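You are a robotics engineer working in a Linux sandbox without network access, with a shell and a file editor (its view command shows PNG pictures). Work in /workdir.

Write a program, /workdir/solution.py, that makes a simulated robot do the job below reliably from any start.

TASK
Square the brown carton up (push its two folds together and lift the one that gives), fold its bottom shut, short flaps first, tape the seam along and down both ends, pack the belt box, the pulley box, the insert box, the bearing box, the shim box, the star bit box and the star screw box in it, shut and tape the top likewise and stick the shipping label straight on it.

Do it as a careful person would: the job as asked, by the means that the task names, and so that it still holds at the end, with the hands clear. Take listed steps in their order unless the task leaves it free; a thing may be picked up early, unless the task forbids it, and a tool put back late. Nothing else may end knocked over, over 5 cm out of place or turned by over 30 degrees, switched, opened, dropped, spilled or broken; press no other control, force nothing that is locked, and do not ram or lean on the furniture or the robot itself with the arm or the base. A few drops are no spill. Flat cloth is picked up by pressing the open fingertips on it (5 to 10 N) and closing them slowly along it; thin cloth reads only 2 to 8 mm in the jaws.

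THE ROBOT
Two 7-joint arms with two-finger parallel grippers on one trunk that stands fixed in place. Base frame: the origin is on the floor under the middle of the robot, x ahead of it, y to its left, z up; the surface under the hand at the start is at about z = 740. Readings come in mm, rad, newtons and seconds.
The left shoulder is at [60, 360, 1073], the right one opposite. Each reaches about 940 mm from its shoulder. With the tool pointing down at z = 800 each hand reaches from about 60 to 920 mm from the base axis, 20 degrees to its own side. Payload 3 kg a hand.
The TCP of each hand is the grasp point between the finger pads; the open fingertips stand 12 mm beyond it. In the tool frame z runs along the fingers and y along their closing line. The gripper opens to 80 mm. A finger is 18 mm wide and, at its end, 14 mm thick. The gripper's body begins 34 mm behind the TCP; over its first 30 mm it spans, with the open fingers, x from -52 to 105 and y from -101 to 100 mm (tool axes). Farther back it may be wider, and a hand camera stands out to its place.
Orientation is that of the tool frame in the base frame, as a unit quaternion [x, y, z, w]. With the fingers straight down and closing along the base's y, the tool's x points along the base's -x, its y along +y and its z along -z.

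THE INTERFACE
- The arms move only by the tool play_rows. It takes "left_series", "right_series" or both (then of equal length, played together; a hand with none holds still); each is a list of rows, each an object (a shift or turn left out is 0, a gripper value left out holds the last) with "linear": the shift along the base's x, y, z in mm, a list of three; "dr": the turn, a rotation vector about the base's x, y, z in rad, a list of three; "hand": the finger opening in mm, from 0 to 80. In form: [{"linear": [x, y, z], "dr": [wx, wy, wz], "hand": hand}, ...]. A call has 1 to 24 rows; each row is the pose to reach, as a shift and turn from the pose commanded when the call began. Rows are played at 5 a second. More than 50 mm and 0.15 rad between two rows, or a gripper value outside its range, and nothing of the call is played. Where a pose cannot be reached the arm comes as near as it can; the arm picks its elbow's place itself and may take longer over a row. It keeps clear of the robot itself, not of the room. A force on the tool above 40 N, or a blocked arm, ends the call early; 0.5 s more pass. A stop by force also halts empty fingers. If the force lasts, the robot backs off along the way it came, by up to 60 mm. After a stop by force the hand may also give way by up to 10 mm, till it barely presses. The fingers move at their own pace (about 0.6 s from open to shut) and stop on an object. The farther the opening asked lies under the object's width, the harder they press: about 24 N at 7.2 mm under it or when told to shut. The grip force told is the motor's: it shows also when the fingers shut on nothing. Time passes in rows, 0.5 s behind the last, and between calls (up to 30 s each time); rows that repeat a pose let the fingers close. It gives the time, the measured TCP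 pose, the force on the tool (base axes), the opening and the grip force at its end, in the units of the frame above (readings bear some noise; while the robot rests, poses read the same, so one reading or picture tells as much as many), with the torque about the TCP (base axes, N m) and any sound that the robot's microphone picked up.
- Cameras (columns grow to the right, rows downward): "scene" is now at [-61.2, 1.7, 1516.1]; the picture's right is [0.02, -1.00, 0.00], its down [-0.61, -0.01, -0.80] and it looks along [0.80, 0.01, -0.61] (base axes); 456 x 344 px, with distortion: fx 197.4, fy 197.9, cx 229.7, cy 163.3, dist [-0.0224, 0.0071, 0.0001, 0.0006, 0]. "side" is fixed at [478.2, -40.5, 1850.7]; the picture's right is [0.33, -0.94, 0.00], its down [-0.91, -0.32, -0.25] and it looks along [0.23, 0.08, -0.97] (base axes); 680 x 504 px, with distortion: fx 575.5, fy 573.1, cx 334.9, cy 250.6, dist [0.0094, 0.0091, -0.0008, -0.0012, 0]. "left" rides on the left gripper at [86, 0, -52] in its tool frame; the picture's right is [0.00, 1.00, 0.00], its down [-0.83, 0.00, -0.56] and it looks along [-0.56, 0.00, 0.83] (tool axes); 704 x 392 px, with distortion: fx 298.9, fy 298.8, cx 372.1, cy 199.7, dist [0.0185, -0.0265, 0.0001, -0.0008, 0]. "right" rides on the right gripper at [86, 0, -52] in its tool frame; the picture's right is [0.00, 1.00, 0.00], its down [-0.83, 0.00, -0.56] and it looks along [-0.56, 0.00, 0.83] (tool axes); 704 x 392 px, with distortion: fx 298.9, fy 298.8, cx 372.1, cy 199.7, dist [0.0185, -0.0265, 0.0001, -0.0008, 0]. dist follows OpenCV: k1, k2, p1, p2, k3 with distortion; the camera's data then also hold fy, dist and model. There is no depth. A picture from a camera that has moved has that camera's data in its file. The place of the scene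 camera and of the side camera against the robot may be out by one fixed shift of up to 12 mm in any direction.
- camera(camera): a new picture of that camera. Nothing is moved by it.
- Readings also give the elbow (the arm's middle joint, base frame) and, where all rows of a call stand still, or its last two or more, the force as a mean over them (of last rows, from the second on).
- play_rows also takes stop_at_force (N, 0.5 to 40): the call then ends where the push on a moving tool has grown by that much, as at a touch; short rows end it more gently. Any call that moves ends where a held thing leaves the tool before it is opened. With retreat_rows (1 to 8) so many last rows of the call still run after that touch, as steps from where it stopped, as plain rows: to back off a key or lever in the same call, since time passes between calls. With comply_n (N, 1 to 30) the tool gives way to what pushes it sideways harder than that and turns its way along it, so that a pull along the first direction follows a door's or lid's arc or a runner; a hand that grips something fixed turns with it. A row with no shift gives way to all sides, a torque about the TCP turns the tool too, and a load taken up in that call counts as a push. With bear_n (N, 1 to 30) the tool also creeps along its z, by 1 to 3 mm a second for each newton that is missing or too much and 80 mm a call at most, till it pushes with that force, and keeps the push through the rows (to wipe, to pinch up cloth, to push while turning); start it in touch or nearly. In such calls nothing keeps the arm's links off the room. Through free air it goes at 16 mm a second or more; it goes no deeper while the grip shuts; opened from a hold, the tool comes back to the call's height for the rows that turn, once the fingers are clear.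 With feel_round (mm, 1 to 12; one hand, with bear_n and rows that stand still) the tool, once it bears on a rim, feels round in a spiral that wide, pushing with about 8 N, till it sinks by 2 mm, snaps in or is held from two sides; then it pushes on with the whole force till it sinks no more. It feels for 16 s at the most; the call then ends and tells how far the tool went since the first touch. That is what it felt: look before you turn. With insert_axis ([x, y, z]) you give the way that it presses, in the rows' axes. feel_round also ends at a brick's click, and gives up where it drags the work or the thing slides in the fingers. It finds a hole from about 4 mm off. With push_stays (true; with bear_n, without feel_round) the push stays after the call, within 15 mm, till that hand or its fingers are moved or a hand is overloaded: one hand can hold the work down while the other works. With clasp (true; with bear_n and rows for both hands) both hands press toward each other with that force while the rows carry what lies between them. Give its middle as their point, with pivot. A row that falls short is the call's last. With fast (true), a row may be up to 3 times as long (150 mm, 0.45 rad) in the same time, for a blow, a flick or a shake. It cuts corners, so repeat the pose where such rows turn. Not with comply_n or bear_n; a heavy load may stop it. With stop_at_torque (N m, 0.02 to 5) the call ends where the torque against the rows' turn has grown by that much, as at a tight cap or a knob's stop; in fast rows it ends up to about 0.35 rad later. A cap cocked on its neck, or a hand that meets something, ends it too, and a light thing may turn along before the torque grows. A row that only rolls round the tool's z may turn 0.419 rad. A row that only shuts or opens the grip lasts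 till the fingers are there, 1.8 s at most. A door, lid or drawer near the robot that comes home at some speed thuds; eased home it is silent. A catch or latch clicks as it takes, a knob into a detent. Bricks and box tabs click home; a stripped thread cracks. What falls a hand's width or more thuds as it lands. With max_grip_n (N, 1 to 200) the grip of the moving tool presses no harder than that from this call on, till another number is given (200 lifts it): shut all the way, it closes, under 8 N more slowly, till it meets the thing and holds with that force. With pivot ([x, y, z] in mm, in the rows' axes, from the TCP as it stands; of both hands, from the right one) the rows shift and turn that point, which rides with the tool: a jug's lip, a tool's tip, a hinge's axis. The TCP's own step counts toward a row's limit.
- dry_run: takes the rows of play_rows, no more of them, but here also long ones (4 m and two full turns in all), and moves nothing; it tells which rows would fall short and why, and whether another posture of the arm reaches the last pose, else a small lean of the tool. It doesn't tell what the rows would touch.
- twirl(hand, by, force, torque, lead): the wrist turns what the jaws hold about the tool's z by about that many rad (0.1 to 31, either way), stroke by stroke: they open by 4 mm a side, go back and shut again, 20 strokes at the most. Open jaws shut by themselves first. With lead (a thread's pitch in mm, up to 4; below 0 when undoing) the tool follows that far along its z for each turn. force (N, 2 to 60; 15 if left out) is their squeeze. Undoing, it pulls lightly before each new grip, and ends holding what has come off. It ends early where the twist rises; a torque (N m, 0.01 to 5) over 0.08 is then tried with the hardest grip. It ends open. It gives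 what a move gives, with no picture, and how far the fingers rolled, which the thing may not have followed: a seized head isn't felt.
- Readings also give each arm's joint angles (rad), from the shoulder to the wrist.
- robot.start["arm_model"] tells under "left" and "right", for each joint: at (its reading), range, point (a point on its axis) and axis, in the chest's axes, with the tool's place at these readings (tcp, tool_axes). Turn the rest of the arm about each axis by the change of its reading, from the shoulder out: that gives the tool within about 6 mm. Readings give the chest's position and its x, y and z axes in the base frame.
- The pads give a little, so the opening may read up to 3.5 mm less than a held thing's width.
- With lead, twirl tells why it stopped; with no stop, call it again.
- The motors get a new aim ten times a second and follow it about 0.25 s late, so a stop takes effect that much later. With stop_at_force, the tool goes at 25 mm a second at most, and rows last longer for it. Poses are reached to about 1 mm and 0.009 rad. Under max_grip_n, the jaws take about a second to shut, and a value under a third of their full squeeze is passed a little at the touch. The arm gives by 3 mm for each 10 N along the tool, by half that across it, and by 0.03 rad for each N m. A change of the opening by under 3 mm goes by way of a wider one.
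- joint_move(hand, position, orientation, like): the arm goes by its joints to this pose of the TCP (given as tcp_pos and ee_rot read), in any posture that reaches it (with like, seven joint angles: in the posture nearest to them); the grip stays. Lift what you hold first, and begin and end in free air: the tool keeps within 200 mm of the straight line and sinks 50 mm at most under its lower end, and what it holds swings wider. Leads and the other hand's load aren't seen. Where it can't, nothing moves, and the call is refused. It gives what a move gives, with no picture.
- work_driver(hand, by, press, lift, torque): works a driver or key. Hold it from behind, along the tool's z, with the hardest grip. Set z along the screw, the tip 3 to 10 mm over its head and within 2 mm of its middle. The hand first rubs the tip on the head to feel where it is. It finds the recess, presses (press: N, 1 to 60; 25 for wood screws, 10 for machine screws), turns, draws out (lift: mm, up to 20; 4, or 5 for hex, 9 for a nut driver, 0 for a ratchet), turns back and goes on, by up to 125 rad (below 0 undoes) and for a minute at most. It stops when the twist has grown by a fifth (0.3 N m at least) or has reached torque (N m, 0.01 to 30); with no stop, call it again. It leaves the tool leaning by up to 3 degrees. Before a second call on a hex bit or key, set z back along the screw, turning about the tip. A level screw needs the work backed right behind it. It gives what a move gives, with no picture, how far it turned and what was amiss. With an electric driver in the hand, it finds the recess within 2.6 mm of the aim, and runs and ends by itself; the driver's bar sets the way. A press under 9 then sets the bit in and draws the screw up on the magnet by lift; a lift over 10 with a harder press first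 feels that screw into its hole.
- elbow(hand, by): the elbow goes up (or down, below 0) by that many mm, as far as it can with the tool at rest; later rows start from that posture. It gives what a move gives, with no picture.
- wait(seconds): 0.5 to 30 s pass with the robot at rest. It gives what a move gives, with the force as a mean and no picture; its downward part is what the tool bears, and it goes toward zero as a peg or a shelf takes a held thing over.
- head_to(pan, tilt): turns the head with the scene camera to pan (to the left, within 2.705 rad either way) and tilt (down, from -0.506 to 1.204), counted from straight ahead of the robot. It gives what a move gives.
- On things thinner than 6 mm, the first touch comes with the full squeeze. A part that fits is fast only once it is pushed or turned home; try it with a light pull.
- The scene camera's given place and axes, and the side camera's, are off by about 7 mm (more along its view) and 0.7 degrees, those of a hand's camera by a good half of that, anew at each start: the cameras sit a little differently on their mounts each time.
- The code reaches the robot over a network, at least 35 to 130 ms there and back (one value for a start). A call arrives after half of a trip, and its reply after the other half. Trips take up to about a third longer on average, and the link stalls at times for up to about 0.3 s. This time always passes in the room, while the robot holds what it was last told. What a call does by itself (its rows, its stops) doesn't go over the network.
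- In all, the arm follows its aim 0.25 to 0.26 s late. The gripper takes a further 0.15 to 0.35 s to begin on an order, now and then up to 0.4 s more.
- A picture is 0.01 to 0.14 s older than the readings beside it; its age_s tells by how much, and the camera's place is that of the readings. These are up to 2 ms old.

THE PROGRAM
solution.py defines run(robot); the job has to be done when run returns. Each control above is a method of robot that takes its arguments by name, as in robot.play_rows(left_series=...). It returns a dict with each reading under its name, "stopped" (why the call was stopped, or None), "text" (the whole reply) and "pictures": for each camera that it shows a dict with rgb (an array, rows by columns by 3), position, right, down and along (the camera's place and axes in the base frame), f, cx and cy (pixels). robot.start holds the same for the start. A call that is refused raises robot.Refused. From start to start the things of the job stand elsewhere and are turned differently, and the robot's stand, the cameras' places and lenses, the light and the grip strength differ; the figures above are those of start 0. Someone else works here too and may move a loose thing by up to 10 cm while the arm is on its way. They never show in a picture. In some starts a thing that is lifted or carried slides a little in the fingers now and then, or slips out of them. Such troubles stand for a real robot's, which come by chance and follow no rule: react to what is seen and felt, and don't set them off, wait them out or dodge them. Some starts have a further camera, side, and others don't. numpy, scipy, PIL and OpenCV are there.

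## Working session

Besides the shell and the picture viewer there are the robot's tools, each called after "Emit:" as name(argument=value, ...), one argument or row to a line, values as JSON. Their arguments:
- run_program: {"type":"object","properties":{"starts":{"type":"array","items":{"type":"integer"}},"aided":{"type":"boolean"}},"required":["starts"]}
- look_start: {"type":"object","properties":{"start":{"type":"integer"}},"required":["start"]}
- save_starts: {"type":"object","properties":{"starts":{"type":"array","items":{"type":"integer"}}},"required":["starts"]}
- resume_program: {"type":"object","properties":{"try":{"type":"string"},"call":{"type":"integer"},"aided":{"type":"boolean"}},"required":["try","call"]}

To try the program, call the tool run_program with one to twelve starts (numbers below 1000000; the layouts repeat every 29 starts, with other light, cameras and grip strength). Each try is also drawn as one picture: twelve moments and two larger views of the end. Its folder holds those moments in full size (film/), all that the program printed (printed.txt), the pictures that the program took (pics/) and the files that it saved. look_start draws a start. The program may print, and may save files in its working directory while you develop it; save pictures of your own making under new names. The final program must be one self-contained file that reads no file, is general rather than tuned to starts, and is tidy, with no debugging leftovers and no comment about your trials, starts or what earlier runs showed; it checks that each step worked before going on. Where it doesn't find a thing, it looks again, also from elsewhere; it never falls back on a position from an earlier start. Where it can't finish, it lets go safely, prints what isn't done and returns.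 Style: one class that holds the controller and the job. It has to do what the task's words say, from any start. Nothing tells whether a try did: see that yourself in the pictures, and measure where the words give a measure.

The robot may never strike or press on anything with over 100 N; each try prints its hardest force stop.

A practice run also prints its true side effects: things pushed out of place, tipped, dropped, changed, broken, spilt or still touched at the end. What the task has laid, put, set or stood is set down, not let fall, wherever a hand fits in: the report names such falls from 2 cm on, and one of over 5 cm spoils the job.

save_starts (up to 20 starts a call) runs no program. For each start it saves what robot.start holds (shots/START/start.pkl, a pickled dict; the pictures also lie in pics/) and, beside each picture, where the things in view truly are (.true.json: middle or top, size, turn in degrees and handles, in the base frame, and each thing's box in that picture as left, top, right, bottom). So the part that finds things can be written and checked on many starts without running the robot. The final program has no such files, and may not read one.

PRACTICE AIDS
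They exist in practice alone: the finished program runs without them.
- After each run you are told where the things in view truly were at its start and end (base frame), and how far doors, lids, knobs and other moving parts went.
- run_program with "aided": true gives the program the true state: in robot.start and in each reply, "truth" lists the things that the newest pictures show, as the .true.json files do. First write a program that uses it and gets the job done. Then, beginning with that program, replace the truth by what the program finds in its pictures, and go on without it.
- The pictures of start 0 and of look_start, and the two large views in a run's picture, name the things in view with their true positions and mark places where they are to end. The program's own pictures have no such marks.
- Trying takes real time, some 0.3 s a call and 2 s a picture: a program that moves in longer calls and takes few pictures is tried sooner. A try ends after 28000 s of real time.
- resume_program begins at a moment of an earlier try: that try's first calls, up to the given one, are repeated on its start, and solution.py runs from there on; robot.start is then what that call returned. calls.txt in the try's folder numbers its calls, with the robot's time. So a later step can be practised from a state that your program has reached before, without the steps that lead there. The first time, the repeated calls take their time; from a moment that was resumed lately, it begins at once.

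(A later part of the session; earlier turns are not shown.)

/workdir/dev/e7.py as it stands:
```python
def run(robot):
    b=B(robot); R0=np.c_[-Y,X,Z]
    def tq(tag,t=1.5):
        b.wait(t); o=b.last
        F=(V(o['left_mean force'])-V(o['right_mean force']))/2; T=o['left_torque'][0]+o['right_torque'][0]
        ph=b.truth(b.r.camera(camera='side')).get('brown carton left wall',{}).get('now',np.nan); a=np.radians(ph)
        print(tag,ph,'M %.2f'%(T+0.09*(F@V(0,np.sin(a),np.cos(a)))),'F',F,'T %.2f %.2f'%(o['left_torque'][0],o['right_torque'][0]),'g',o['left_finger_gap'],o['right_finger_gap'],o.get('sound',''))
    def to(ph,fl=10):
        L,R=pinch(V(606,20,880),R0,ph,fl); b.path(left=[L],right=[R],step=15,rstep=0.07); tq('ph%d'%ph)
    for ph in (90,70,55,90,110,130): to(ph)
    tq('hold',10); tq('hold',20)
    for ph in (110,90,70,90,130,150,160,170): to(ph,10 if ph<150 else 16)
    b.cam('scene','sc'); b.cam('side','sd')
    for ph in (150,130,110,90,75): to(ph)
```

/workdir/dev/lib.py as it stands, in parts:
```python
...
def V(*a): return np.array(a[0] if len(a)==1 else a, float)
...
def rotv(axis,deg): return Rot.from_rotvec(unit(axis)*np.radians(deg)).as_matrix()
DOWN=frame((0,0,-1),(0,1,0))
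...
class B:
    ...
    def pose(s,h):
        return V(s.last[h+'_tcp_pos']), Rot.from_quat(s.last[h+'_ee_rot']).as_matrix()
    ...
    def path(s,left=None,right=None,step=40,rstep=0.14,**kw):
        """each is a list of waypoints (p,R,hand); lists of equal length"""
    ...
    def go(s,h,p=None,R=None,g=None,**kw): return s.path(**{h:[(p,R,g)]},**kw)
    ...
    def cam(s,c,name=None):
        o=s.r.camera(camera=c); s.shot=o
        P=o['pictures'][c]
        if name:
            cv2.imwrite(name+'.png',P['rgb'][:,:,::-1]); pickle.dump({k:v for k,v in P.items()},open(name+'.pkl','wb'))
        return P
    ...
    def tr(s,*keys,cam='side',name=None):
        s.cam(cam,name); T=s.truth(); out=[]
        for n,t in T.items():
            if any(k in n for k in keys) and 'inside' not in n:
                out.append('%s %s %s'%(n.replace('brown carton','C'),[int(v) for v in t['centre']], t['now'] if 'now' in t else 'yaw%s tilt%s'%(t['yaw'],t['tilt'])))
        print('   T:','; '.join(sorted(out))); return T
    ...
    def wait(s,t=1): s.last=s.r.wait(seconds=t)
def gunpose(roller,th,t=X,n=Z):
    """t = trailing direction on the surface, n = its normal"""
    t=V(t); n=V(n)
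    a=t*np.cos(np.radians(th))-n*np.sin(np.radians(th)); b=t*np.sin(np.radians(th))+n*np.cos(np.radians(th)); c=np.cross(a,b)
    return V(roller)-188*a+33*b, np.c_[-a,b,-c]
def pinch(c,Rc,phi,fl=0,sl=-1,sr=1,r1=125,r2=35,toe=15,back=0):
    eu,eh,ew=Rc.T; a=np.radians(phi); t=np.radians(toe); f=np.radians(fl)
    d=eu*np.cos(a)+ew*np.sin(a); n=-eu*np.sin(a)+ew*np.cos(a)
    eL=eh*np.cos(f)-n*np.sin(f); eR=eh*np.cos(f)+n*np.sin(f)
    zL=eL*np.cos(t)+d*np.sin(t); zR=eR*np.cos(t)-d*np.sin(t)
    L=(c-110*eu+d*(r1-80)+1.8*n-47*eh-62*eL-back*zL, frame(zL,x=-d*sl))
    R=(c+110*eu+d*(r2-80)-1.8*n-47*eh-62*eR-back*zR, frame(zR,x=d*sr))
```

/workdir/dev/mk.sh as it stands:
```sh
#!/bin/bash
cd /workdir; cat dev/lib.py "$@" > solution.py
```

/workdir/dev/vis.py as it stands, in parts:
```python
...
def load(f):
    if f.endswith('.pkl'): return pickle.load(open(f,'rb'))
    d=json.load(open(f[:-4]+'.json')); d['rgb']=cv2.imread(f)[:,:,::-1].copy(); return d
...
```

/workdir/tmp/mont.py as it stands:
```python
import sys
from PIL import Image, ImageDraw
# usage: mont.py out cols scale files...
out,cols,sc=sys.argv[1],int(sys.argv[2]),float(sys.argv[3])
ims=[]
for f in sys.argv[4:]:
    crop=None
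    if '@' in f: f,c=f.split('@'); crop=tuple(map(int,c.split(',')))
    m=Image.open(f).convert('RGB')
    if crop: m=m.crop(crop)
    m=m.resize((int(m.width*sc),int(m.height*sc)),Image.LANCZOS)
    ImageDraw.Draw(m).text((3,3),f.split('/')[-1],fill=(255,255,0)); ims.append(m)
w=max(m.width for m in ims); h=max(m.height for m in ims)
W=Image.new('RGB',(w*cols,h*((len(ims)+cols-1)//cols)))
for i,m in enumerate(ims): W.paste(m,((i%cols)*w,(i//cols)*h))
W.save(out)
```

Emit:
resume_program(
  try="017_start5",
  call=70,
  aided=true,
)

```text
start 5: the program crashed; ended at 84 s after 0 calls; force stops 0; side effects: pk carton left bottom is still touched; pk carton right bottom is still touched; picture: runs/018_start5/film.png
truly, at the start (base frame, mm): brown carton middle [725.0, 130.0, 742.0], turned -90.0 degrees; belt box middle [710.0, 320.0, 754.0], turned -92.0 degrees; brown carton inside top [680.0, 130.0, 823.0], turned -90.0 degrees; pulley box middle [800.0, 310.0, 755.0], turned -86.0 degrees; insert box middle [625.0, 315.0, 751.0], turned -87.0 degrees; bearing box middle [640.0, 415.0, 754.0], turned -95.0 degrees; shim box middle [885.0, 340.0, 750.0], turned -88.0 degrees; star bit box middle [805.0, 415.0, 750.0], turned -94.0 degrees; star screw box middle [725.0, 420.0, 751.0], turned -84.0 degrees; shipping label middle [845.0, -380.0, 815.0], turned -90.0 degrees; brown carton back bottom flap middle [634.0, -30.0, 751.0], turned to 0.0 degrees (shut 90.0, open 0.0); brown carton back wall middle [725.0, -30.0, 751.0], turned to 178.0 degrees (shut 90.0, open 0.0); brown carton front bottom flap middle [634.0, 130.0, 742.0], turned to 0.0 degrees (shut 90.0, open 0.0); brown carton left bottom flap middle [638.0, 160.0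, 748.0], turned to 0.0 degrees (shut 90.0, open 0.0); brown carton left wall middle [725.0, 160.0, 748.0], turned to 2.0 degrees (shut 90.0, open 0.0); red tape gun middle [744.0, -241.0, 769.0], turned 2.0 degrees
truly, at the end (base frame, mm): brown carton middle [608.0, 20.0, 796.0], turned -89.0 degrees; belt box middle [710.0, 320.0, 754.0], turned -92.0 degrees; brown carton inside top [566.0, 20.0, 879.0], turned -89.0 degrees; pulley box middle [800.0, 310.0, 755.0], turned -86.0 degrees; insert box middle [625.0, 315.0, 751.0], turned -87.0 degrees; bearing box middle [640.0, 415.0, 754.0], turned -95.0 degrees; shim box middle [885.0, 340.0, 750.0], turned -88.0 degrees; star bit box middle [805.0, 415.0, 750.0], turned -94.0 degrees; star screw box middle [725.0, 420.0, 751.0], turned -84.0 degrees; shipping label middle [845.0, -380.0, 815.0], turned -90.0 degrees; brown carton left bottom flap middle [522.0, 138.0, 881.0], turned to -10.0 degrees (shut 90.0, open 0.0); brown carton right bottom flap middle [526.0, -99.0, 881.0], turned to -8.1 degrees (shut 90.0, open 0.0); brown carton left wall middle [609.0, 132.0, 878.0], turned to 89.9 degrees (shut 90.0, open 0.0); brown carton right wall middle [613.0, -92.0, 878.0], turned to 89.9 degrees (shut 90.0, open 0.0); brown carton front bottom flap middle [517.0, 18.0, 799.0], turned to -0.2 degrees (shut 90.0, open 0.0); brown carton back bottom flap middle [522.0, 19.0, 963.0], turned to -1.0 degrees (shut 90.0, open 0.0)
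truly, parts that move: brown carton back bottom flap turns from 90 (shut) to 0 (open) degrees: 0 at the start, -1.1 to 0 on the way, -1 at the end; brown carton back wall turns from 90 (shut) to 0 (open) degrees: 178 at the start, 162.6 to 178 on the way, 163.9 at the end; brown carton front bottom flap turns from 90 (shut) to 0 (open) degrees: 0 at the start, -0.4 to 0.1 on the way, -0.2 at the end; brown carton left bottom flap turns from 90 (shut) to 0 (open) degrees: 0 at the start, -10 to 0.7 on the way, -10 at the end; brown carton left wall turns from 90 (shut) to 0 (open) degrees: 2 at the start, 2 to 129.3 on the way, 89.9 at the end; brown carton right wall turns from 90 (shut) to 0 (open) degrees: 16.6 at the start, 16.6 to 129.2 on the way, 89.9 at the end; brown carton right bottom flap turns from 90 (shut) to 0 (open) degrees: -0 at the start, -8.6 to 3.1 on the way, -8.1 at the end; brown carton back top flap turns from 90 (shut) to 0 (open) degrees: 0 at the start, 0 to 0 on the way, 0 at the end
Traceback (most recent call last):
  File "solution.py", line 115, in run
    for ph in (90,70,55,90,110,130): to(ph)
                                     ~~^^^^
  File "solution.py", line 114, in to
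    L,R=pinch(V(606,20,880),R0,ph,fl); b.path(left=[L],right=[R],step=15,rstep=0.07); tq('ph%d'%ph)
    ^^^
TypeError: cannot unpack non-iterable NoneType object
```

```bash
cd /workdir; echo "    return L,R" >> dev/lib.py; dev/mk.sh dev/e7.py; python3 -c "
exec(open('solution.py').read()); print(pinch(V(606,20,880),np.c_[-Y,X,Z],90,10)[0][0])"
```

```text
[497.9 142.6 925. ]
```

Emit:
resume_program(
  try="017_start5",
  call=70,
  aided=true,
)

```text
start 5: the program ran to its end; ended at 186 s after 63 calls; force stops 0; side effects: pk carton left bottom is still touched; pk carton right bottom is still touched; picture: runs/019_start5/film.png
truly, at the start (base frame, mm): brown carton middle [725.0, 130.0, 742.0], turned -90.0 degrees; belt box middle [710.0, 320.0, 754.0], turned -92.0 degrees; brown carton inside top [680.0, 130.0, 823.0], turned -90.0 degrees; pulley box middle [800.0, 310.0, 755.0], turned -86.0 degrees; insert box middle [625.0, 315.0, 751.0], turned -87.0 degrees; bearing box middle [640.0, 415.0, 754.0], turned -95.0 degrees; shim box middle [885.0, 340.0, 750.0], turned -88.0 degrees; star bit box middle [805.0, 415.0, 750.0], turned -94.0 degrees; star screw box middle [725.0, 420.0, 751.0], turned -84.0 degrees; shipping label middle [845.0, -380.0, 815.0], turned -90.0 degrees; brown carton back bottom flap middle [634.0, -30.0, 751.0], turned to 0.0 degrees (shut 90.0, open 0.0); brown carton back wall middle [725.0, -30.0, 751.0], turned to 178.0 degrees (shut 90.0, open 0.0); brown carton front bottom flap middle [634.0, 130.0, 742.0], turned to 0.0 degrees (shut 90.0, open 0.0); brown carton left bottom flap middle [638.0, 160.0, 748.0], turned to 0.0 degrees (shut 90.0, open 0.0); brown carton left wall middle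 [725.0, 160.0, 748.0], turned to 2.0 degrees (shut 90.0, open 0.0); red tape gun middle [744.0, -241.0, 769.0], turned 2.0 degrees
truly, at the end (base frame, mm): brown carton middle [606.0, 42.0, 796.0], turned -88.0 degrees; belt box middle [710.0, 320.0, 754.0], turned -92.0 degrees; brown carton inside top [566.0, 41.0, 880.0], turned -88.0 degrees; pulley box middle [800.0, 310.0, 755.0], turned -86.0 degrees; insert box middle [625.0, 315.0, 751.0], turned -87.0 degrees; bearing box middle [640.0, 415.0, 754.0], turned -95.0 degrees; shim box middle [885.0, 340.0, 750.0], turned -88.0 degrees; star bit box middle [805.0, 415.0, 750.0], turned -94.0 degrees; star screw box middle [725.0, 420.0, 751.0], turned -84.0 degrees; shipping label middle [845.0, -380.0, 815.0], turned -90.0 degrees; brown carton left bottom flap middle [520.0, 137.0, 882.0], turned to -10.8 degrees (shut 90.0, open 0.0); brown carton right bottom flap middle [528.0, -99.0, 879.0], turned to -7.6 degrees (shut 90.0, open 0.0); brown carton left wall middle [607.0, 133.0, 875.0], turned to 74.7 degrees (shut 90.0, open 0.0); brown carton right wall middle [615.0, -90.0, 876.0], turned to 74.7 degrees (shut 90.0, open 0.0); brown carton front bottom flap middle [515.0, 39.0, 801.0], turned to -0.2 degrees (shut 90.0, open 0.0); brown carton back bottom flap middle [525.0, -2.0, 960.0], turned to -0.9 degrees (shut 90.0, open 0.0)
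truly, parts that move: brown carton back bottom flap turns from 90 (shut) to 0 (open) degrees: 0 at the start, -1 to 0 on the way, -0.9 at the end; brown carton back wall turns from 90 (shut) to 0 (open) degrees: 178 at the start, 178 to 178 on the way, 178 at the end; brown carton front bottom flap turns from 90 (shut) to 0 (open) degrees: 0 at the start, -0.2 to 0 on the way, -0.2 at the end; brown carton left bottom flap turns from 90 (shut) to 0 (open) degrees: 0 at the start, -18.1 to 0 on the way, -10.8 at the end; brown carton left wall turns from 90 (shut) to 0 (open) degrees: 2 at the start, 2 to 135 on the way, 74.7 at the end; brown carton right bottom flap turns from 90 (shut) to 0 (open) degrees: -8.1 at the start, -9.3 to -2.6 on the way, -7.6 at the end; brown carton right wall turns from 90 (shut) to 0 (open) degrees: 89.9 at the start, 56 to 135 on the way, 74.7 at the end
ph90 90.0 M 0.40 F [ 0.2  2.1 -0.3] T -0.02 0.23 g 3.3 3.1 
ph70 70.3 M 0.41 F [0.1 2.5 0.1] T 0.05 0.14 g 3.3 3.1 
ph55 56.0 M 0.45 F [0.1 3.  0.2] T 0.09 0.13 g 3.3 3.1 
ph90 90.0 M 0.27 F [ 0.1  1.4 -0.1] T -0.06 0.21 g 3.3 3.1 
ph110 109.8 M 0.21 F [ 0.2  0.2 -0.4] T 0.05 0.13 g 3.2 3.1 
ph130 129.6 M 0.43 F [ 0.1  1.7 -0.6] T 0.05 0.23 g 3.1 3.1 
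hold 129.6 M 0.49 F [ 0.2  1.8 -0.7] T 0.08 0.25 g 3.1 3.1 
hold 129.6 M 0.51 F [ 0.2  1.8 -0.7] T 0.13 0.21 g 3.1 3.1 
ph110 110.0 M 0.30 F [ 0.   1.3 -0.4] T 0.06 0.12 g 3.1 3.1 
ph90 90.0 M 0.37 F [ 0.3  2.  -0.1] T 0.06 0.13 g 3.1 3.1 
ph70 70.3 M 0.33 F [0.2 1.8 0.3] T -0.03 0.20 g 3.1 3.1 
ph90 89.9 M 0.49 F [ 0.2  2.6 -0.1] T -0.01 0.27 g 3.1 3.1 
ph130 130.1 M 0.23 F [ 0.5 -0.6 -0.8] T 0.01 0.21 g 3.1 3.1 
ph150 135.0 M 1.73 F [ 0.  -4.4 -5.7] T 0.81 0.84 g 5.0 5.4 
ph160 135.0 M 2.10 F [-0.2 -6.  -6.5] T 1.00 1.07 g 7.0 7.3 
ph170 135.0 M 2.41 F [-0.5 -7.6 -7.5] T 1.20 1.22 g 8.8 8.9 
ph150 135.0 M 1.25 F [ 0.1 -5.3 -4.7] T 0.66 0.62 g 5.2 5.3 
ph130 128.8 M 0.56 F [-0.2  3.4 -0.6] T -0.01 0.30 g 2.9 2.9 
ph110 108.8 M 0.59 F [-0.2  3.1 -0.2] T 0.02 0.30 g 2.9 2.9 
ph90 89.5 M 0.55 F [-0.3  2.5 -0.1] T 0.01 0.32 g 2.9 2.9 
ph75 74.7 M 0.36 F [-0.3  2.1 -0.1] T -0.08 0.26 g 2.9 2.9
```

```bash
cd /workdir; cat > dev/e8.py <<'EOF'
def run(robot):
    b=B(robot); R0=np.c_[-Y,X,Z]
    def tq(tag): b.wait(0.5); o=b.last; print(tag,'t%.0f'%o['t'],*['%s dp%s F%s g%.1f'%(h[0],b.pose(h)[0]-b.cmd[h][0],V(o[h+'_mean force']),o[h+'_finger_gap']) for h in ('left','right')],o.get('sound',''))
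    def to(c,R,ph,fl,**k):
        L,Rr=pinch(V(c),R,ph,fl); b.path(left=[L],right=[Rr],step=30,rstep=0.1,**k)
    for a in (20,45,70,90): to((606+a*0.6,20,880+a*0.35),rotv(Y,a)@R0,90,10)
    R1=rotv(Y,90)@R0; tq('up'); print(b.last['left_joint angles'],b.last['right_joint angles'])
    to((660,20,900),R1,112,5); to((660,20,900),R1,135,0); tq('135'); b.tr('wall')
    to((660,20,900),R1,112,5); to((660,20,900),R1,92,5); to((660,20,880),R1,92,5)
    to((660,20,860),R1,92,5,stop_at_force=3); tq('down')
    b.path(left=[(None,None,30)]*3,right=[(None,None,30)]*3)
    b.path(left=[(b.cmd['left'][0]+V(0,10,60),None)],right=[(b.cmd['right'][0]+V(0,-10,60),None)])
    b.path(left=[(b.cmd['left'][0]+V(0,100,30),None)],right=[(b.cmd['right'][0]+V(0,-100,30),None)])
    b.tr('carton',name='s0'); b.wait(10); b.tr('wall'); b.cam('scene','sc')
EOF
dev/mk.sh dev/e8.py
```

```text
(no output)
```

Emit:
resume_program(
  try="017_start5",
  call=70,
  aided=true,
)

```text
start 5: the program ran to its end; ended at 110 s after 21 calls; force stops 0; side effects: pk carton back bottom is still touched; picture: runs/020_start5/film.png
truly, at the start (base frame, mm): brown carton middle [725.0, 130.0, 742.0], turned -90.0 degrees; belt box middle [710.0, 320.0, 754.0], turned -92.0 degrees; brown carton inside top [680.0, 130.0, 823.0], turned -90.0 degrees; pulley box middle [800.0, 310.0, 755.0], turned -86.0 degrees; insert box middle [625.0, 315.0, 751.0], turned -87.0 degrees; bearing box middle [640.0, 415.0, 754.0], turned -95.0 degrees; shim box middle [885.0, 340.0, 750.0], turned -88.0 degrees; star bit box middle [805.0, 415.0, 750.0], turned -94.0 degrees; star screw box middle [725.0, 420.0, 751.0], turned -84.0 degrees; shipping label middle [845.0, -380.0, 815.0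], turned -90.0 degrees; brown carton back bottom flap middle [634.0, -30.0, 751.0], turned to 0.0 degrees (shut 90.0, open 0.0); brown carton back wall middle [725.0, -30.0, 751.0], turned to 178.0 degrees (shut 90.0, open 0.0); brown carton front bottom flap middle [634.0, 130.0, 742.0], turned to 0.0 degrees (shut 90.0, open 0.0); brown carton left bottom flap middle [638.0, 160.0, 748.0], turned to 0.0 degrees (shut 90.0, open 0.0); brown carton left wall middle [725.0, 160.0, 748.0], turned to 2.0 degrees (shut 90.0, open 0.0); red tape gun middle [744.0, -241.0, 769.0], turned 2.0 degrees
truly, at the end (base frame, mm): brown carton middle [636.0, 106.0, 796.0], turned -113.0 degrees; belt box middle [710.0, 320.0, 754.0], turned -92.0 degrees; brown carton inside top [589.0, 88.0, 874.0], turned -113.0 degrees; pulley box middle [800.0, 310.0, 755.0], turned -86.0 degrees; insert box middle [625.0, 315.0, 751.0], turned -87.0 degrees; bearing box middle [640.0, 415.0, 754.0], turned -95.0 degrees; shim box middle [885.0, 340.0, 750.0], turned -88.0 degrees; star bit box middle [805.0, 415.0, 750.0], turned -94.0 degrees; star screw box middle [725.0, 420.0, 751.0], turned -84.0 degrees; shipping label middle [845.0, -380.0, 815.0], turned -90.0 degrees; brown carton left bottom flap middle [587.0, 191.0, 921.0], turned to -8.6 degrees (shut 90.0, open 0.0); brown carton back bottom flap middle [532.0, 49.0, 942.0], turned to -1.9 degrees (shut 90.0, open 0.0); brown carton left wall middle [666.0, 156.0, 909.0], turned to 80.5 degrees (shut 90.0, open 0.0); brown carton front bottom flap middle [550.0, 138.0, 804.0], turned to -0.2 degrees (shut 90.0, open 0.0); brown carton back wall middle [617.0, 18.0, 932.0], turned to 99.5 degrees (shut 90.0, open 0.0); brown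 carton right wall middle [586.0, -32.0, 819.0], turned to 80.5 degrees (shut 90.0, open 0.0)
truly, parts that move: brown carton back bottom flap turns from 90 (shut) to 0 (open) degrees: 0 at the start, -1.9 to 0 on the way, -1.9 at the end; brown carton back wall turns from 90 (shut) to 0 (open) degrees: 178 at the start, 89.8 to 178 on the way, 99.5 at the end; brown carton front bottom flap turns from 90 (shut) to 0 (open) degrees: 0 at the start, -0.2 to 0 on the way, -0.2 at the end; brown carton left bottom flap turns from 90 (shut) to 0 (open) degrees: 0 at the start, -12.9 to 0 on the way, -8.6 at the end; brown carton left wall turns from 90 (shut) to 0 (open) degrees: 2 at the start, 2 to 90.2 on the way, 80.5 at the end; brown carton right bottom flap turns from 90 (shut) to 0 (open) degrees: -8.1 at the start, -9.6 to -1.6 on the way, -9.6 at the end; brown carton right wall turns from 90 (shut) to 0 (open) degrees: 89.9 at the start, 80.5 to 89.9 on the way, 80.5 at the end
-165.7  -11.2  -46.3]
  off right [-105.3   11.1 -109.1]
  TXT ['left hand out of reach, approached as far as the arm can: row 1 (row 1: joint 2, 5 at its end (1 is at the shoulder); short by 12.0 mm and 0.087 rad)']
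  off left [-157.1  -20.5  -47. ]
  off right [-113.1   19.5 -108.7]
  TXT ['left hand out of reach, approached as far as the arm can: row 1 (row 1: joint 2, 5 at its end (1 is at the shoulder); short by 10.0 mm and 0.087 rad)']
135 t92 l dp[0.2 0.1 0. ] F[-0.2  1.4 -0.1] g3.3 r dp[-113.5   19.7 -108.8] F[-0.  -1.4 -0.3] g3.1 
   T: C left wall [614, 135, 872] 83.3; C right wall [636, -87, 891] 83.3
  off left [-165.6  -11.   -47. ]
  off right [-106.1   10.2 -108.7]
  TXT ['left hand out of reach, approached as far as the arm can: row 1 (row 1: joint 2, 5 at its end (1 is at the shoulder); short by 12.0 mm and 0.087 rad)']
  off left [-170.1    3.6  -48.2]
  off right [-101.    -2.9 -108. ]
  TXT ['left hand out of reach, approached as far as the arm can: row 1 (row 1: joint 2, 5 at its end (1 is at the shoulder); short by 13.0 mm and 0.087 rad)']
  off left [-170.1    3.5  -28.1]
  off right [-101.    -3.3  -90.1]
  TXT ['left hand out of reach, approached as far as the arm can: row 1 (row 1: joint 2, 5 at its end (1 is at the shoulder); short by 14.0 mm and 0.087 rad)']
  off left [-170.     3.3   -8.9]
  off right [-101.3   -3.5  -71.7]
  TXT ['left hand out of reach, approached as far as the arm can: row 1 (row 1: joint 2, 5 at its end (1 is at the shoulder); short by 12.0 mm and 0.087 rad)']
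down t96 l dp[0. 0. 0.] F[ 0.1 -0.9  0.8] g3.3 r dp[-101.2   -3.5  -71.8] F[-0.7  0.7 -0. ] g3.1 
  off right [-101.1   -3.3  -71.7]
  off left [ -0.2  -8.2 -52.5]
  off right [-101.3    2.7 -100.2]
  TXT ['left hand out of reach, approached as far as the arm can: row 1 (row 1: joint 2, 5 at its end (1 is at the shoulder); short by 23.0 mm and 0.017 rad)']
  off left [ -0.4 -65.7 -21.5]
  off right [ -99.5   34.5 -110.9]
  TXT ['left hand out of reach, approached as far as the arm can: row 2 (row 2: joint 2, 5 at its end (1 is at the shoulder); short by 35.0 mm and 0.017 rad)']
   T: C [628, 88, 786] yaw-100.0 tilt18; C back bottom flap [553, 49, 955] -1.9; C back wall [642, 37, 941] 90.5; C front bottom flap [538, 100, 798] -0.2; C left bottom flap [569, 185, 909] -8.6; C left wall [653, 168, 896] 89.5; C right bottom flap [530, -38, 841] -9.6
   T: C back wall [617, 18, 932] 99.5; C left wall [666, 156, 909] 80.5; C right wall [586, -32, 819] 80.5
```

```bash
cd /workdir; head -8 runs/017_start5/printed.txt | cut -c1-250; head -12 runs/020_start5/printed.txt | cut -c1-250; python3 -c "
import pickle
S=pickle.load(open('shots/0/start.pkl','rb')); M=S['arm_model']
for h in M: 
  print(h)
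  for k,v in M[h].items(): print(' ',k,v)
"
```

```text
   T: C [606, 85, 742] yaw-90.0 tilt0; C back bottom flap [515, -69, 791] 0.0; C back top flap [697, -68, 791] 0.0; C back wall [606, -68, 791] 163.4; C left wall [606, 119, 768] 16.6; C right bottom flap [519, -102, 765] -0.0; C right wall [606, -10
a t53 l dp[-3.  -2.2  1.6] F[0.  0.2 0.1] T[0.02, 0.01, 0.02] g18.1 r dp[ 3.5  0.5 -0.6] F[ 0.1 -0.   0.2] T[0.01, 0.01, -0.02] g18.0 
  TXT ["left hand out of reach, approached as far as the arm can: row 4 (row 4: the arm would meet the robot's body; short by 20.0 mm and 0.0 rad)"]
b t56 l dp[ 0.  -0.1  0. ] F[-0.  -0.1  0.1] T[-0.02, 0.02, 0.02] g18.1 r dp[ 2.7 -0.8  1.1] F[-0.2  0.3 -0.1] T[-0.03, 0.02, -0.01] g18.0 
[-0.476, 1.229, 0.66, 2.653, 2.67, 1.965, -2.133] [-1.553, -0.878, 2.639, 2.484, -2.236, 1.276, 1.639]
in t61 l dp[ 0.2 -1.  -0.8] F[ 0.6 -0.2  0.6] T[0.0, -0.03, 0.02] g17.9 r dp[3.1 0.1 2.4] F[ 0.1 -0.   0. ] T[-0.01, 0.01, 0.0] g18.0 
grip t63 l dp[ 0.5 -0.7 -0.1] F[0.2 1.2 1.6] T[0.14, -0.17, -0.06] g3.0 r dp[ 3.1 -0.3  2.2] F[-0.  -1.6  0. ] T[0.05, 0.1, -0.02] g3.0 
   T: C [610, 86, 743] yaw-89.0 tilt0; C back bottom flap [522, -69, 793] -1.1; C back wall [613, -67, 792] 163.9; C front bottom flap [518, 84, 743] -0.2; C left bottom flap [522, 118, 768] -0.0; C left wall [609, 120, 768] 16.1; C right bottom flap
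  off left [-57.   -0.5 -39.9]
  off right [-17.9   1.2 -48.1]
  TXT ['left hand out of reach, approached as far as the arm can: row 1 (row 1: joint 2, 5 at its end (1 is at the shoulder); short by 16.0 mm and 0.105 rad)']
  off left [-121.7   -0.8  -57.8]
  off right [-57.    0.7 -93.3]
  TXT ['left hand out of reach, approached as far as the arm can: row 1 (row 1: joint 2, 5 at its end (1 is at the shoulder); short by 14.0 mm and 0.105 rad)']
  off left [-172.9   -1.   -56.5]
  off right [-100.1    0.7 -119.8]
  TXT ['left hand out of reach, approached as far as the arm can: row 1 (row 1: joint 2, 5 at its end (1 is at the shoulder); short by 14.0 mm and 0.087 rad)']
up t89 l dp[ 0.  -0.1  0. ] F[ 0.1  0.6 -0.6] g3.3 r dp[-100.3    0.7 -119.9] F[-0.8 -0.6 -0.2] g3.1 
[-1.295, 1.721, 1.246, 2.717, 2.854, 1.272, -1.532] [-1.595, -0.368, 2.15, 2.293, -2.862, 0.119, 0.298]
  off left [-165.7  -11.2  -46.3]
left
  at [-0.05812, -0.29234, 0.00785, 2.44713, 0.00262, 0.98681, -0.05219]
  range [[-2.86234, 2.86234], [-1.72788, 1.72788], [-2.86234, 2.86234], [0.10472, 3.03687], [-2.86234, 2.86234], [-0.57596, 3.12414], [-3.64774, 2.07694]]
  point [[60.0, 360.0, 0.0], [60.0, 360.0, 0.0], [-30.9, 354.7, 302.6], [48.0, 358.6, 326.4], [413.3, 377.5, 183.5], [413.3, 377.5, 183.5], [501.2, 382.1, 76.5]]
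  axis [[0.0, 0.0, -1.0], [-0.0582, 0.9983, 0.0], [0.2878, 0.0168, -0.9576], [-0.0507, 0.9987, 0.0023], [-0.8332, -0.0435, 0.5513], [-0.0521, 0.9986, 0.0], [0.0, 0.0, 1.0]]
  slides [False, False, False, False, False, False, False]
  tcp [501.2, 382.1, -23.5]
  tool_axes [[-1.0, -0.0001, 0.0], [-0.0001, 1.0, 0.0], [0.0, 0.0, -1.0]]
right
  at [0.77388, -0.00942, -0.26128, 2.08829, -0.00244, 1.06186, 0.5133]
  range [[-2.86234, 2.86234], [-1.72788, 1.72788], [-2.86234, 2.86234], [0.10472, 3.03687], [-2.86234, 2.86234], [-0.57596, 3.12414], [-3.64774, 2.07694]]
  point [[60.0, -360.0, 0.0], [60.0, -360.0, 0.0], [57.9, -362.1, 316.0], [129.8, -321.6, 316.7], [457.0, -137.2, 201.9], [457.0, -137.2, 201.9], [533.6, -93.9, 94.9]]
  axis [[0.0, 0.0, 1.0], [-0.6989, 0.7152, 0.0], [-0.0068, -0.0066, 1.0], [-0.4904, 0.8715, 0.0024], [0.7607, 0.4294, -0.4868], [-0.4914, 0.8709, 0.0003], [0.0004, 0.0006, -1.0]]
  slides [False, False, False, False, False, False, False]
  tcp [533.7, -93.9, -5.1]
  tool_axes [[-1.0, -0.0004, -0.0004], [-0.0004, 1.0, 0.0006], [0.0004, 0.0006, -1.0]]
```

View /workdir/runs/020_start5/film.png

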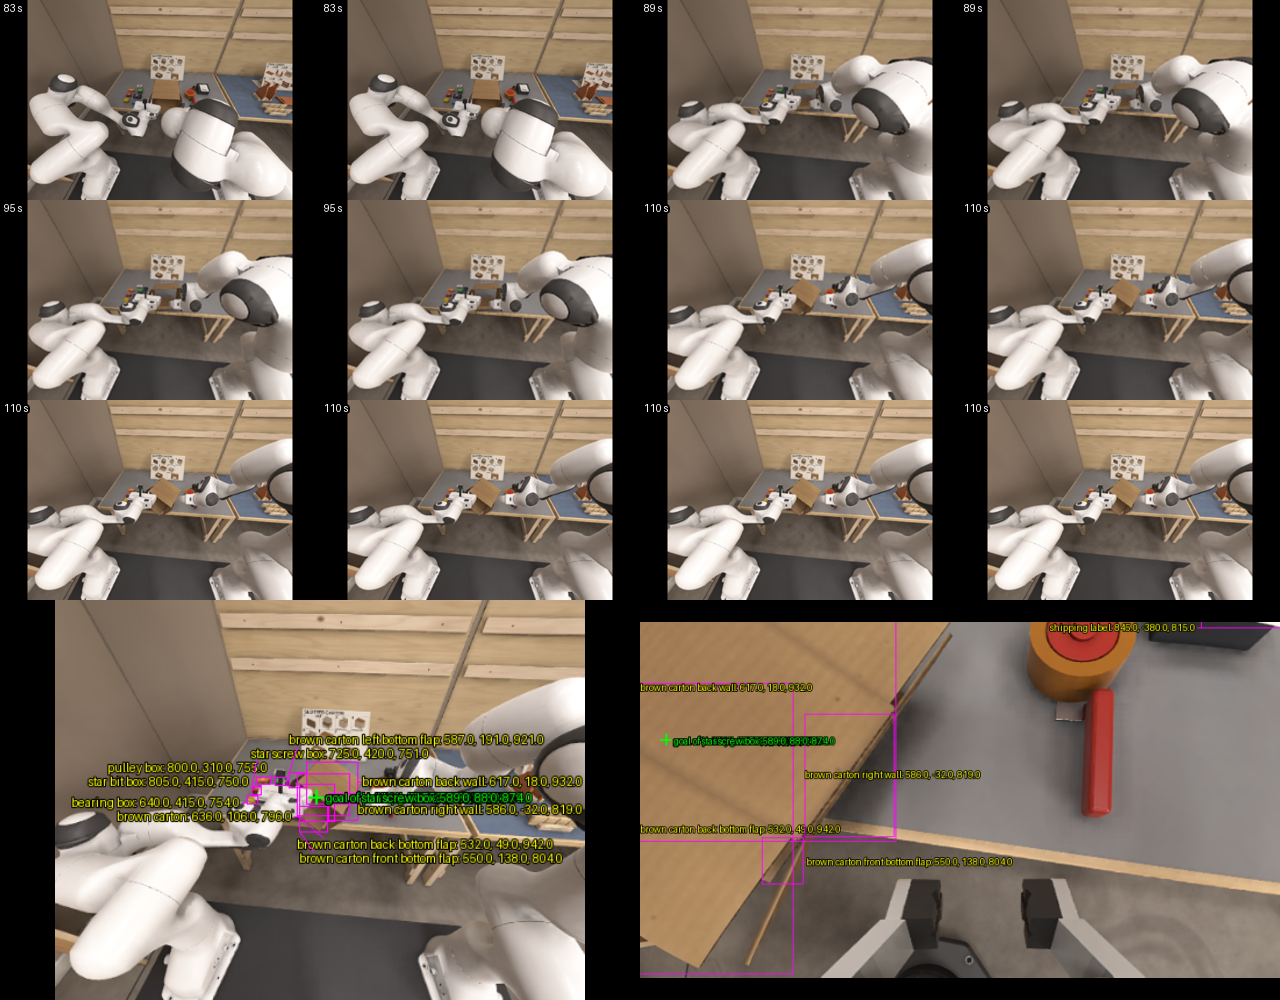

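```bash
cd /workdir; cat > dev/e5.py <<'EOF'
def run(robot):
    b=B(robot)
    def tq(tag): b.wait(1); print(tag,b.pose('right')[0],'F',V(b.last['right_mean force']),'T',np.round(b.last['right_torque'],2).tolist(),b.last.get('sound',''),b.last['stopped'] or '')
    b.go('left',(500,520,1050))
    R1=rotv(Z,-90)@DOWN
    b.go('right',(650,-100,1000),R1)
    for i,(y,th,dz,xs) in enumerate(((160,70,14,(725,700,670,640)),)):
        x=xs[0]
        b.go('right',*gunpose((x,y,800),th)); tq('above th%d'%th)
        b.go('right',*gunpose((x,y,750),th),stop_at_force=4); tq('touch')
        z=b.cmd['right'][0][2]-gunpose((x,y,0),th)[0][2]-dz; print('z',z+dz)
        for x in xs:
            b.go('right',*gunpose((x,y,z),th),step=5); tq('x%d'%x)
        b.go('right',*gunpose((x,y,800),th)); tq('up')
        b.cam('side','s%d'%i); b.cam('scene','c%d'%i)
EOF
dev/mk.sh dev/e5.py
```

```text
(no output)
```

Emit:
resume_program(
  try="004_start5",
  call=15,
  aided=true,
)

```text
start 5: the program ran to its end; ended at 61 s after 18 calls; force stops 0; side effects: pk gun is still touched; picture: runs/021_start5/film.png
truly, at the start (base frame, mm): brown carton middle [725.0, 130.0, 742.0], turned -90.0 degrees; belt box middle [710.0, 320.0, 754.0], turned -92.0 degrees; brown carton inside top [680.0, 130.0, 823.0], turned -90.0 degrees; pulley box middle [800.0, 310.0, 755.0], turned -86.0 degrees; insert box middle [625.0, 315.0, 751.0], turned -87.0 degrees; bearing box middle [640.0, 415.0, 754.0], turned -95.0 degrees; shim box middle [885.0, 340.0, 750.0], turned -88.0 degrees; star bit box middle [805.0, 415.0, 750.0], turned -94.0 degrees; star screw box middle [725.0, 420.0, 751.0], turned -84.0 degrees; shipping label middle [845.0, -380.0, 815.0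], turned -90.0 degrees; brown carton back bottom flap middle [634.0, -30.0, 751.0], turned to 0.0 degrees (shut 90.0, open 0.0); brown carton back wall middle [725.0, -30.0, 751.0], turned to 178.0 degrees (shut 90.0, open 0.0); brown carton front bottom flap middle [634.0, 130.0, 742.0], turned to 0.0 degrees (shut 90.0, open 0.0); brown carton left bottom flap middle [638.0, 160.0, 748.0], turned to 0.0 degrees (shut 90.0, open 0.0); brown carton left wall middle [725.0, 160.0, 748.0], turned to 2.0 degrees (shut 90.0, open 0.0); red tape gun middle [744.0, -241.0, 769.0], turned 2.0 degrees
truly, at the end (base frame, mm): brown carton middle [725.0, 130.0, 742.0], turned -90.0 degrees; belt box middle [710.0, 320.0, 754.0], turned -92.0 degrees; brown carton inside top [680.0, 130.0, 823.0], turned -90.0 degrees; pulley box middle [800.0, 310.0, 755.0], turned -86.0 degrees; insert box middle [625.0, 315.0, 751.0], turned -87.0 degrees; bearing box middle [640.0, 415.0, 754.0], turned -95.0 degrees; shim box middle [885.0, 340.0, 750.0], turned -88.0 degrees; star bit box middle [805.0, 415.0, 750.0], turned -94.0 degrees; star screw box middle [725.0, 420.0, 751.0], turned -84.0 degrees; shipping label middle [845.0, -380.0, 815.0], turned -90.0 degrees; red tape gun middle [640.0, 158.0, 947.0], turned 0.0 degrees; brown carton left bottom flap middle [638.0, 160.0, 748.0], turned to 0.3 degrees (shut 90.0, open 0.0); brown carton front bottom flap middle [634.0, 130.0, 742.0], turned to 0.0 degrees (shut 90.0, open 0.0); brown carton left wall middle [725.0, 160.0, 748.0], turned to 2.0 degrees (shut 90.0, open 0.0); brown carton back bottom flap middle [634.0, -30.0, 751.0], turned to 0.0 degrees (shut 90.0, open 0.0); brown carton left top flap middle [812.0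, 160.0, 748.0], turned to 0.0 degrees (shut 90.0, open 0.0)
truly, parts that move: brown carton back bottom flap turns from 90 (shut) to 0 (open) degrees: 0 at the start, 0 to 0 on the way, 0 at the end; brown carton back wall turns from 90 (shut) to 0 (open) degrees: 178 at the start, 178 to 178 on the way, 178 at the end; brown carton front bottom flap turns from 90 (shut) to 0 (open) degrees: 0 at the start, 0 to 0.1 on the way, 0 at the end; brown carton left bottom flap turns from 90 (shut) to 0 (open) degrees: 0 at the start, 0 to 0.3 on the way, 0.3 at the end; brown carton left wall turns from 90 (shut) to 0 (open) degrees: 2 at the start, 2 to 2 on the way, 2 at the end; brown carton right wall turns from 90 (shut) to 0 (open) degrees: 2 at the start, 2 to 2 on the way, 2 at the end; brown carton right bottom flap turns from 90 (shut) to 0 (open) degrees: -0 at the start, -0 to -0 on the way, -0 at the end; brown carton right top flap turns from 90 (shut) to 0 (open) degrees: -0 at the start, -0 to -0 on the way, -0 at the end
above th70 [691.9 161.5 986.7] F [-0.2  0.  -4.2] T [0.0, 0.19, 0.0]  
touch [690.5 161.9 954.9] F [-0.1 -0.3 -2.9] T [-0.03, 0.11, -0.04]  
z 766.9511225625022
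x725 [692.5 162.5 953.7] F [-2.6 -0.1 20.4] T [-0.38, -0.22, -0.07]  
x700 [669.  163.4 950.7] F [ 1.4  0.5 16.6] T [-0.21, -1.14, 0.04]  
x670 [639.5 162.  950.5] F [ 1.6  0.8 13.4] T [-0.16, -0.92, 0.05]  
x640 [609.  161.5 950.2] F [ 1.5  0.8 13.3] T [-0.21, -1.01, 0.05]  
up [606.1 159.4 988.2] F [ 0.   0.2 -4.1] T [-0.02, 0.2, 0.04]
```

```bash
cd /workdir/runs/021_start5; python3 ../../tmp/mont.py ../../tmp/a.png 2 2.5 s0.png@220,130,470,330 c0.png@110,100,360,300
```

```text
(no output)
```

View /workdir/tmp/a.png

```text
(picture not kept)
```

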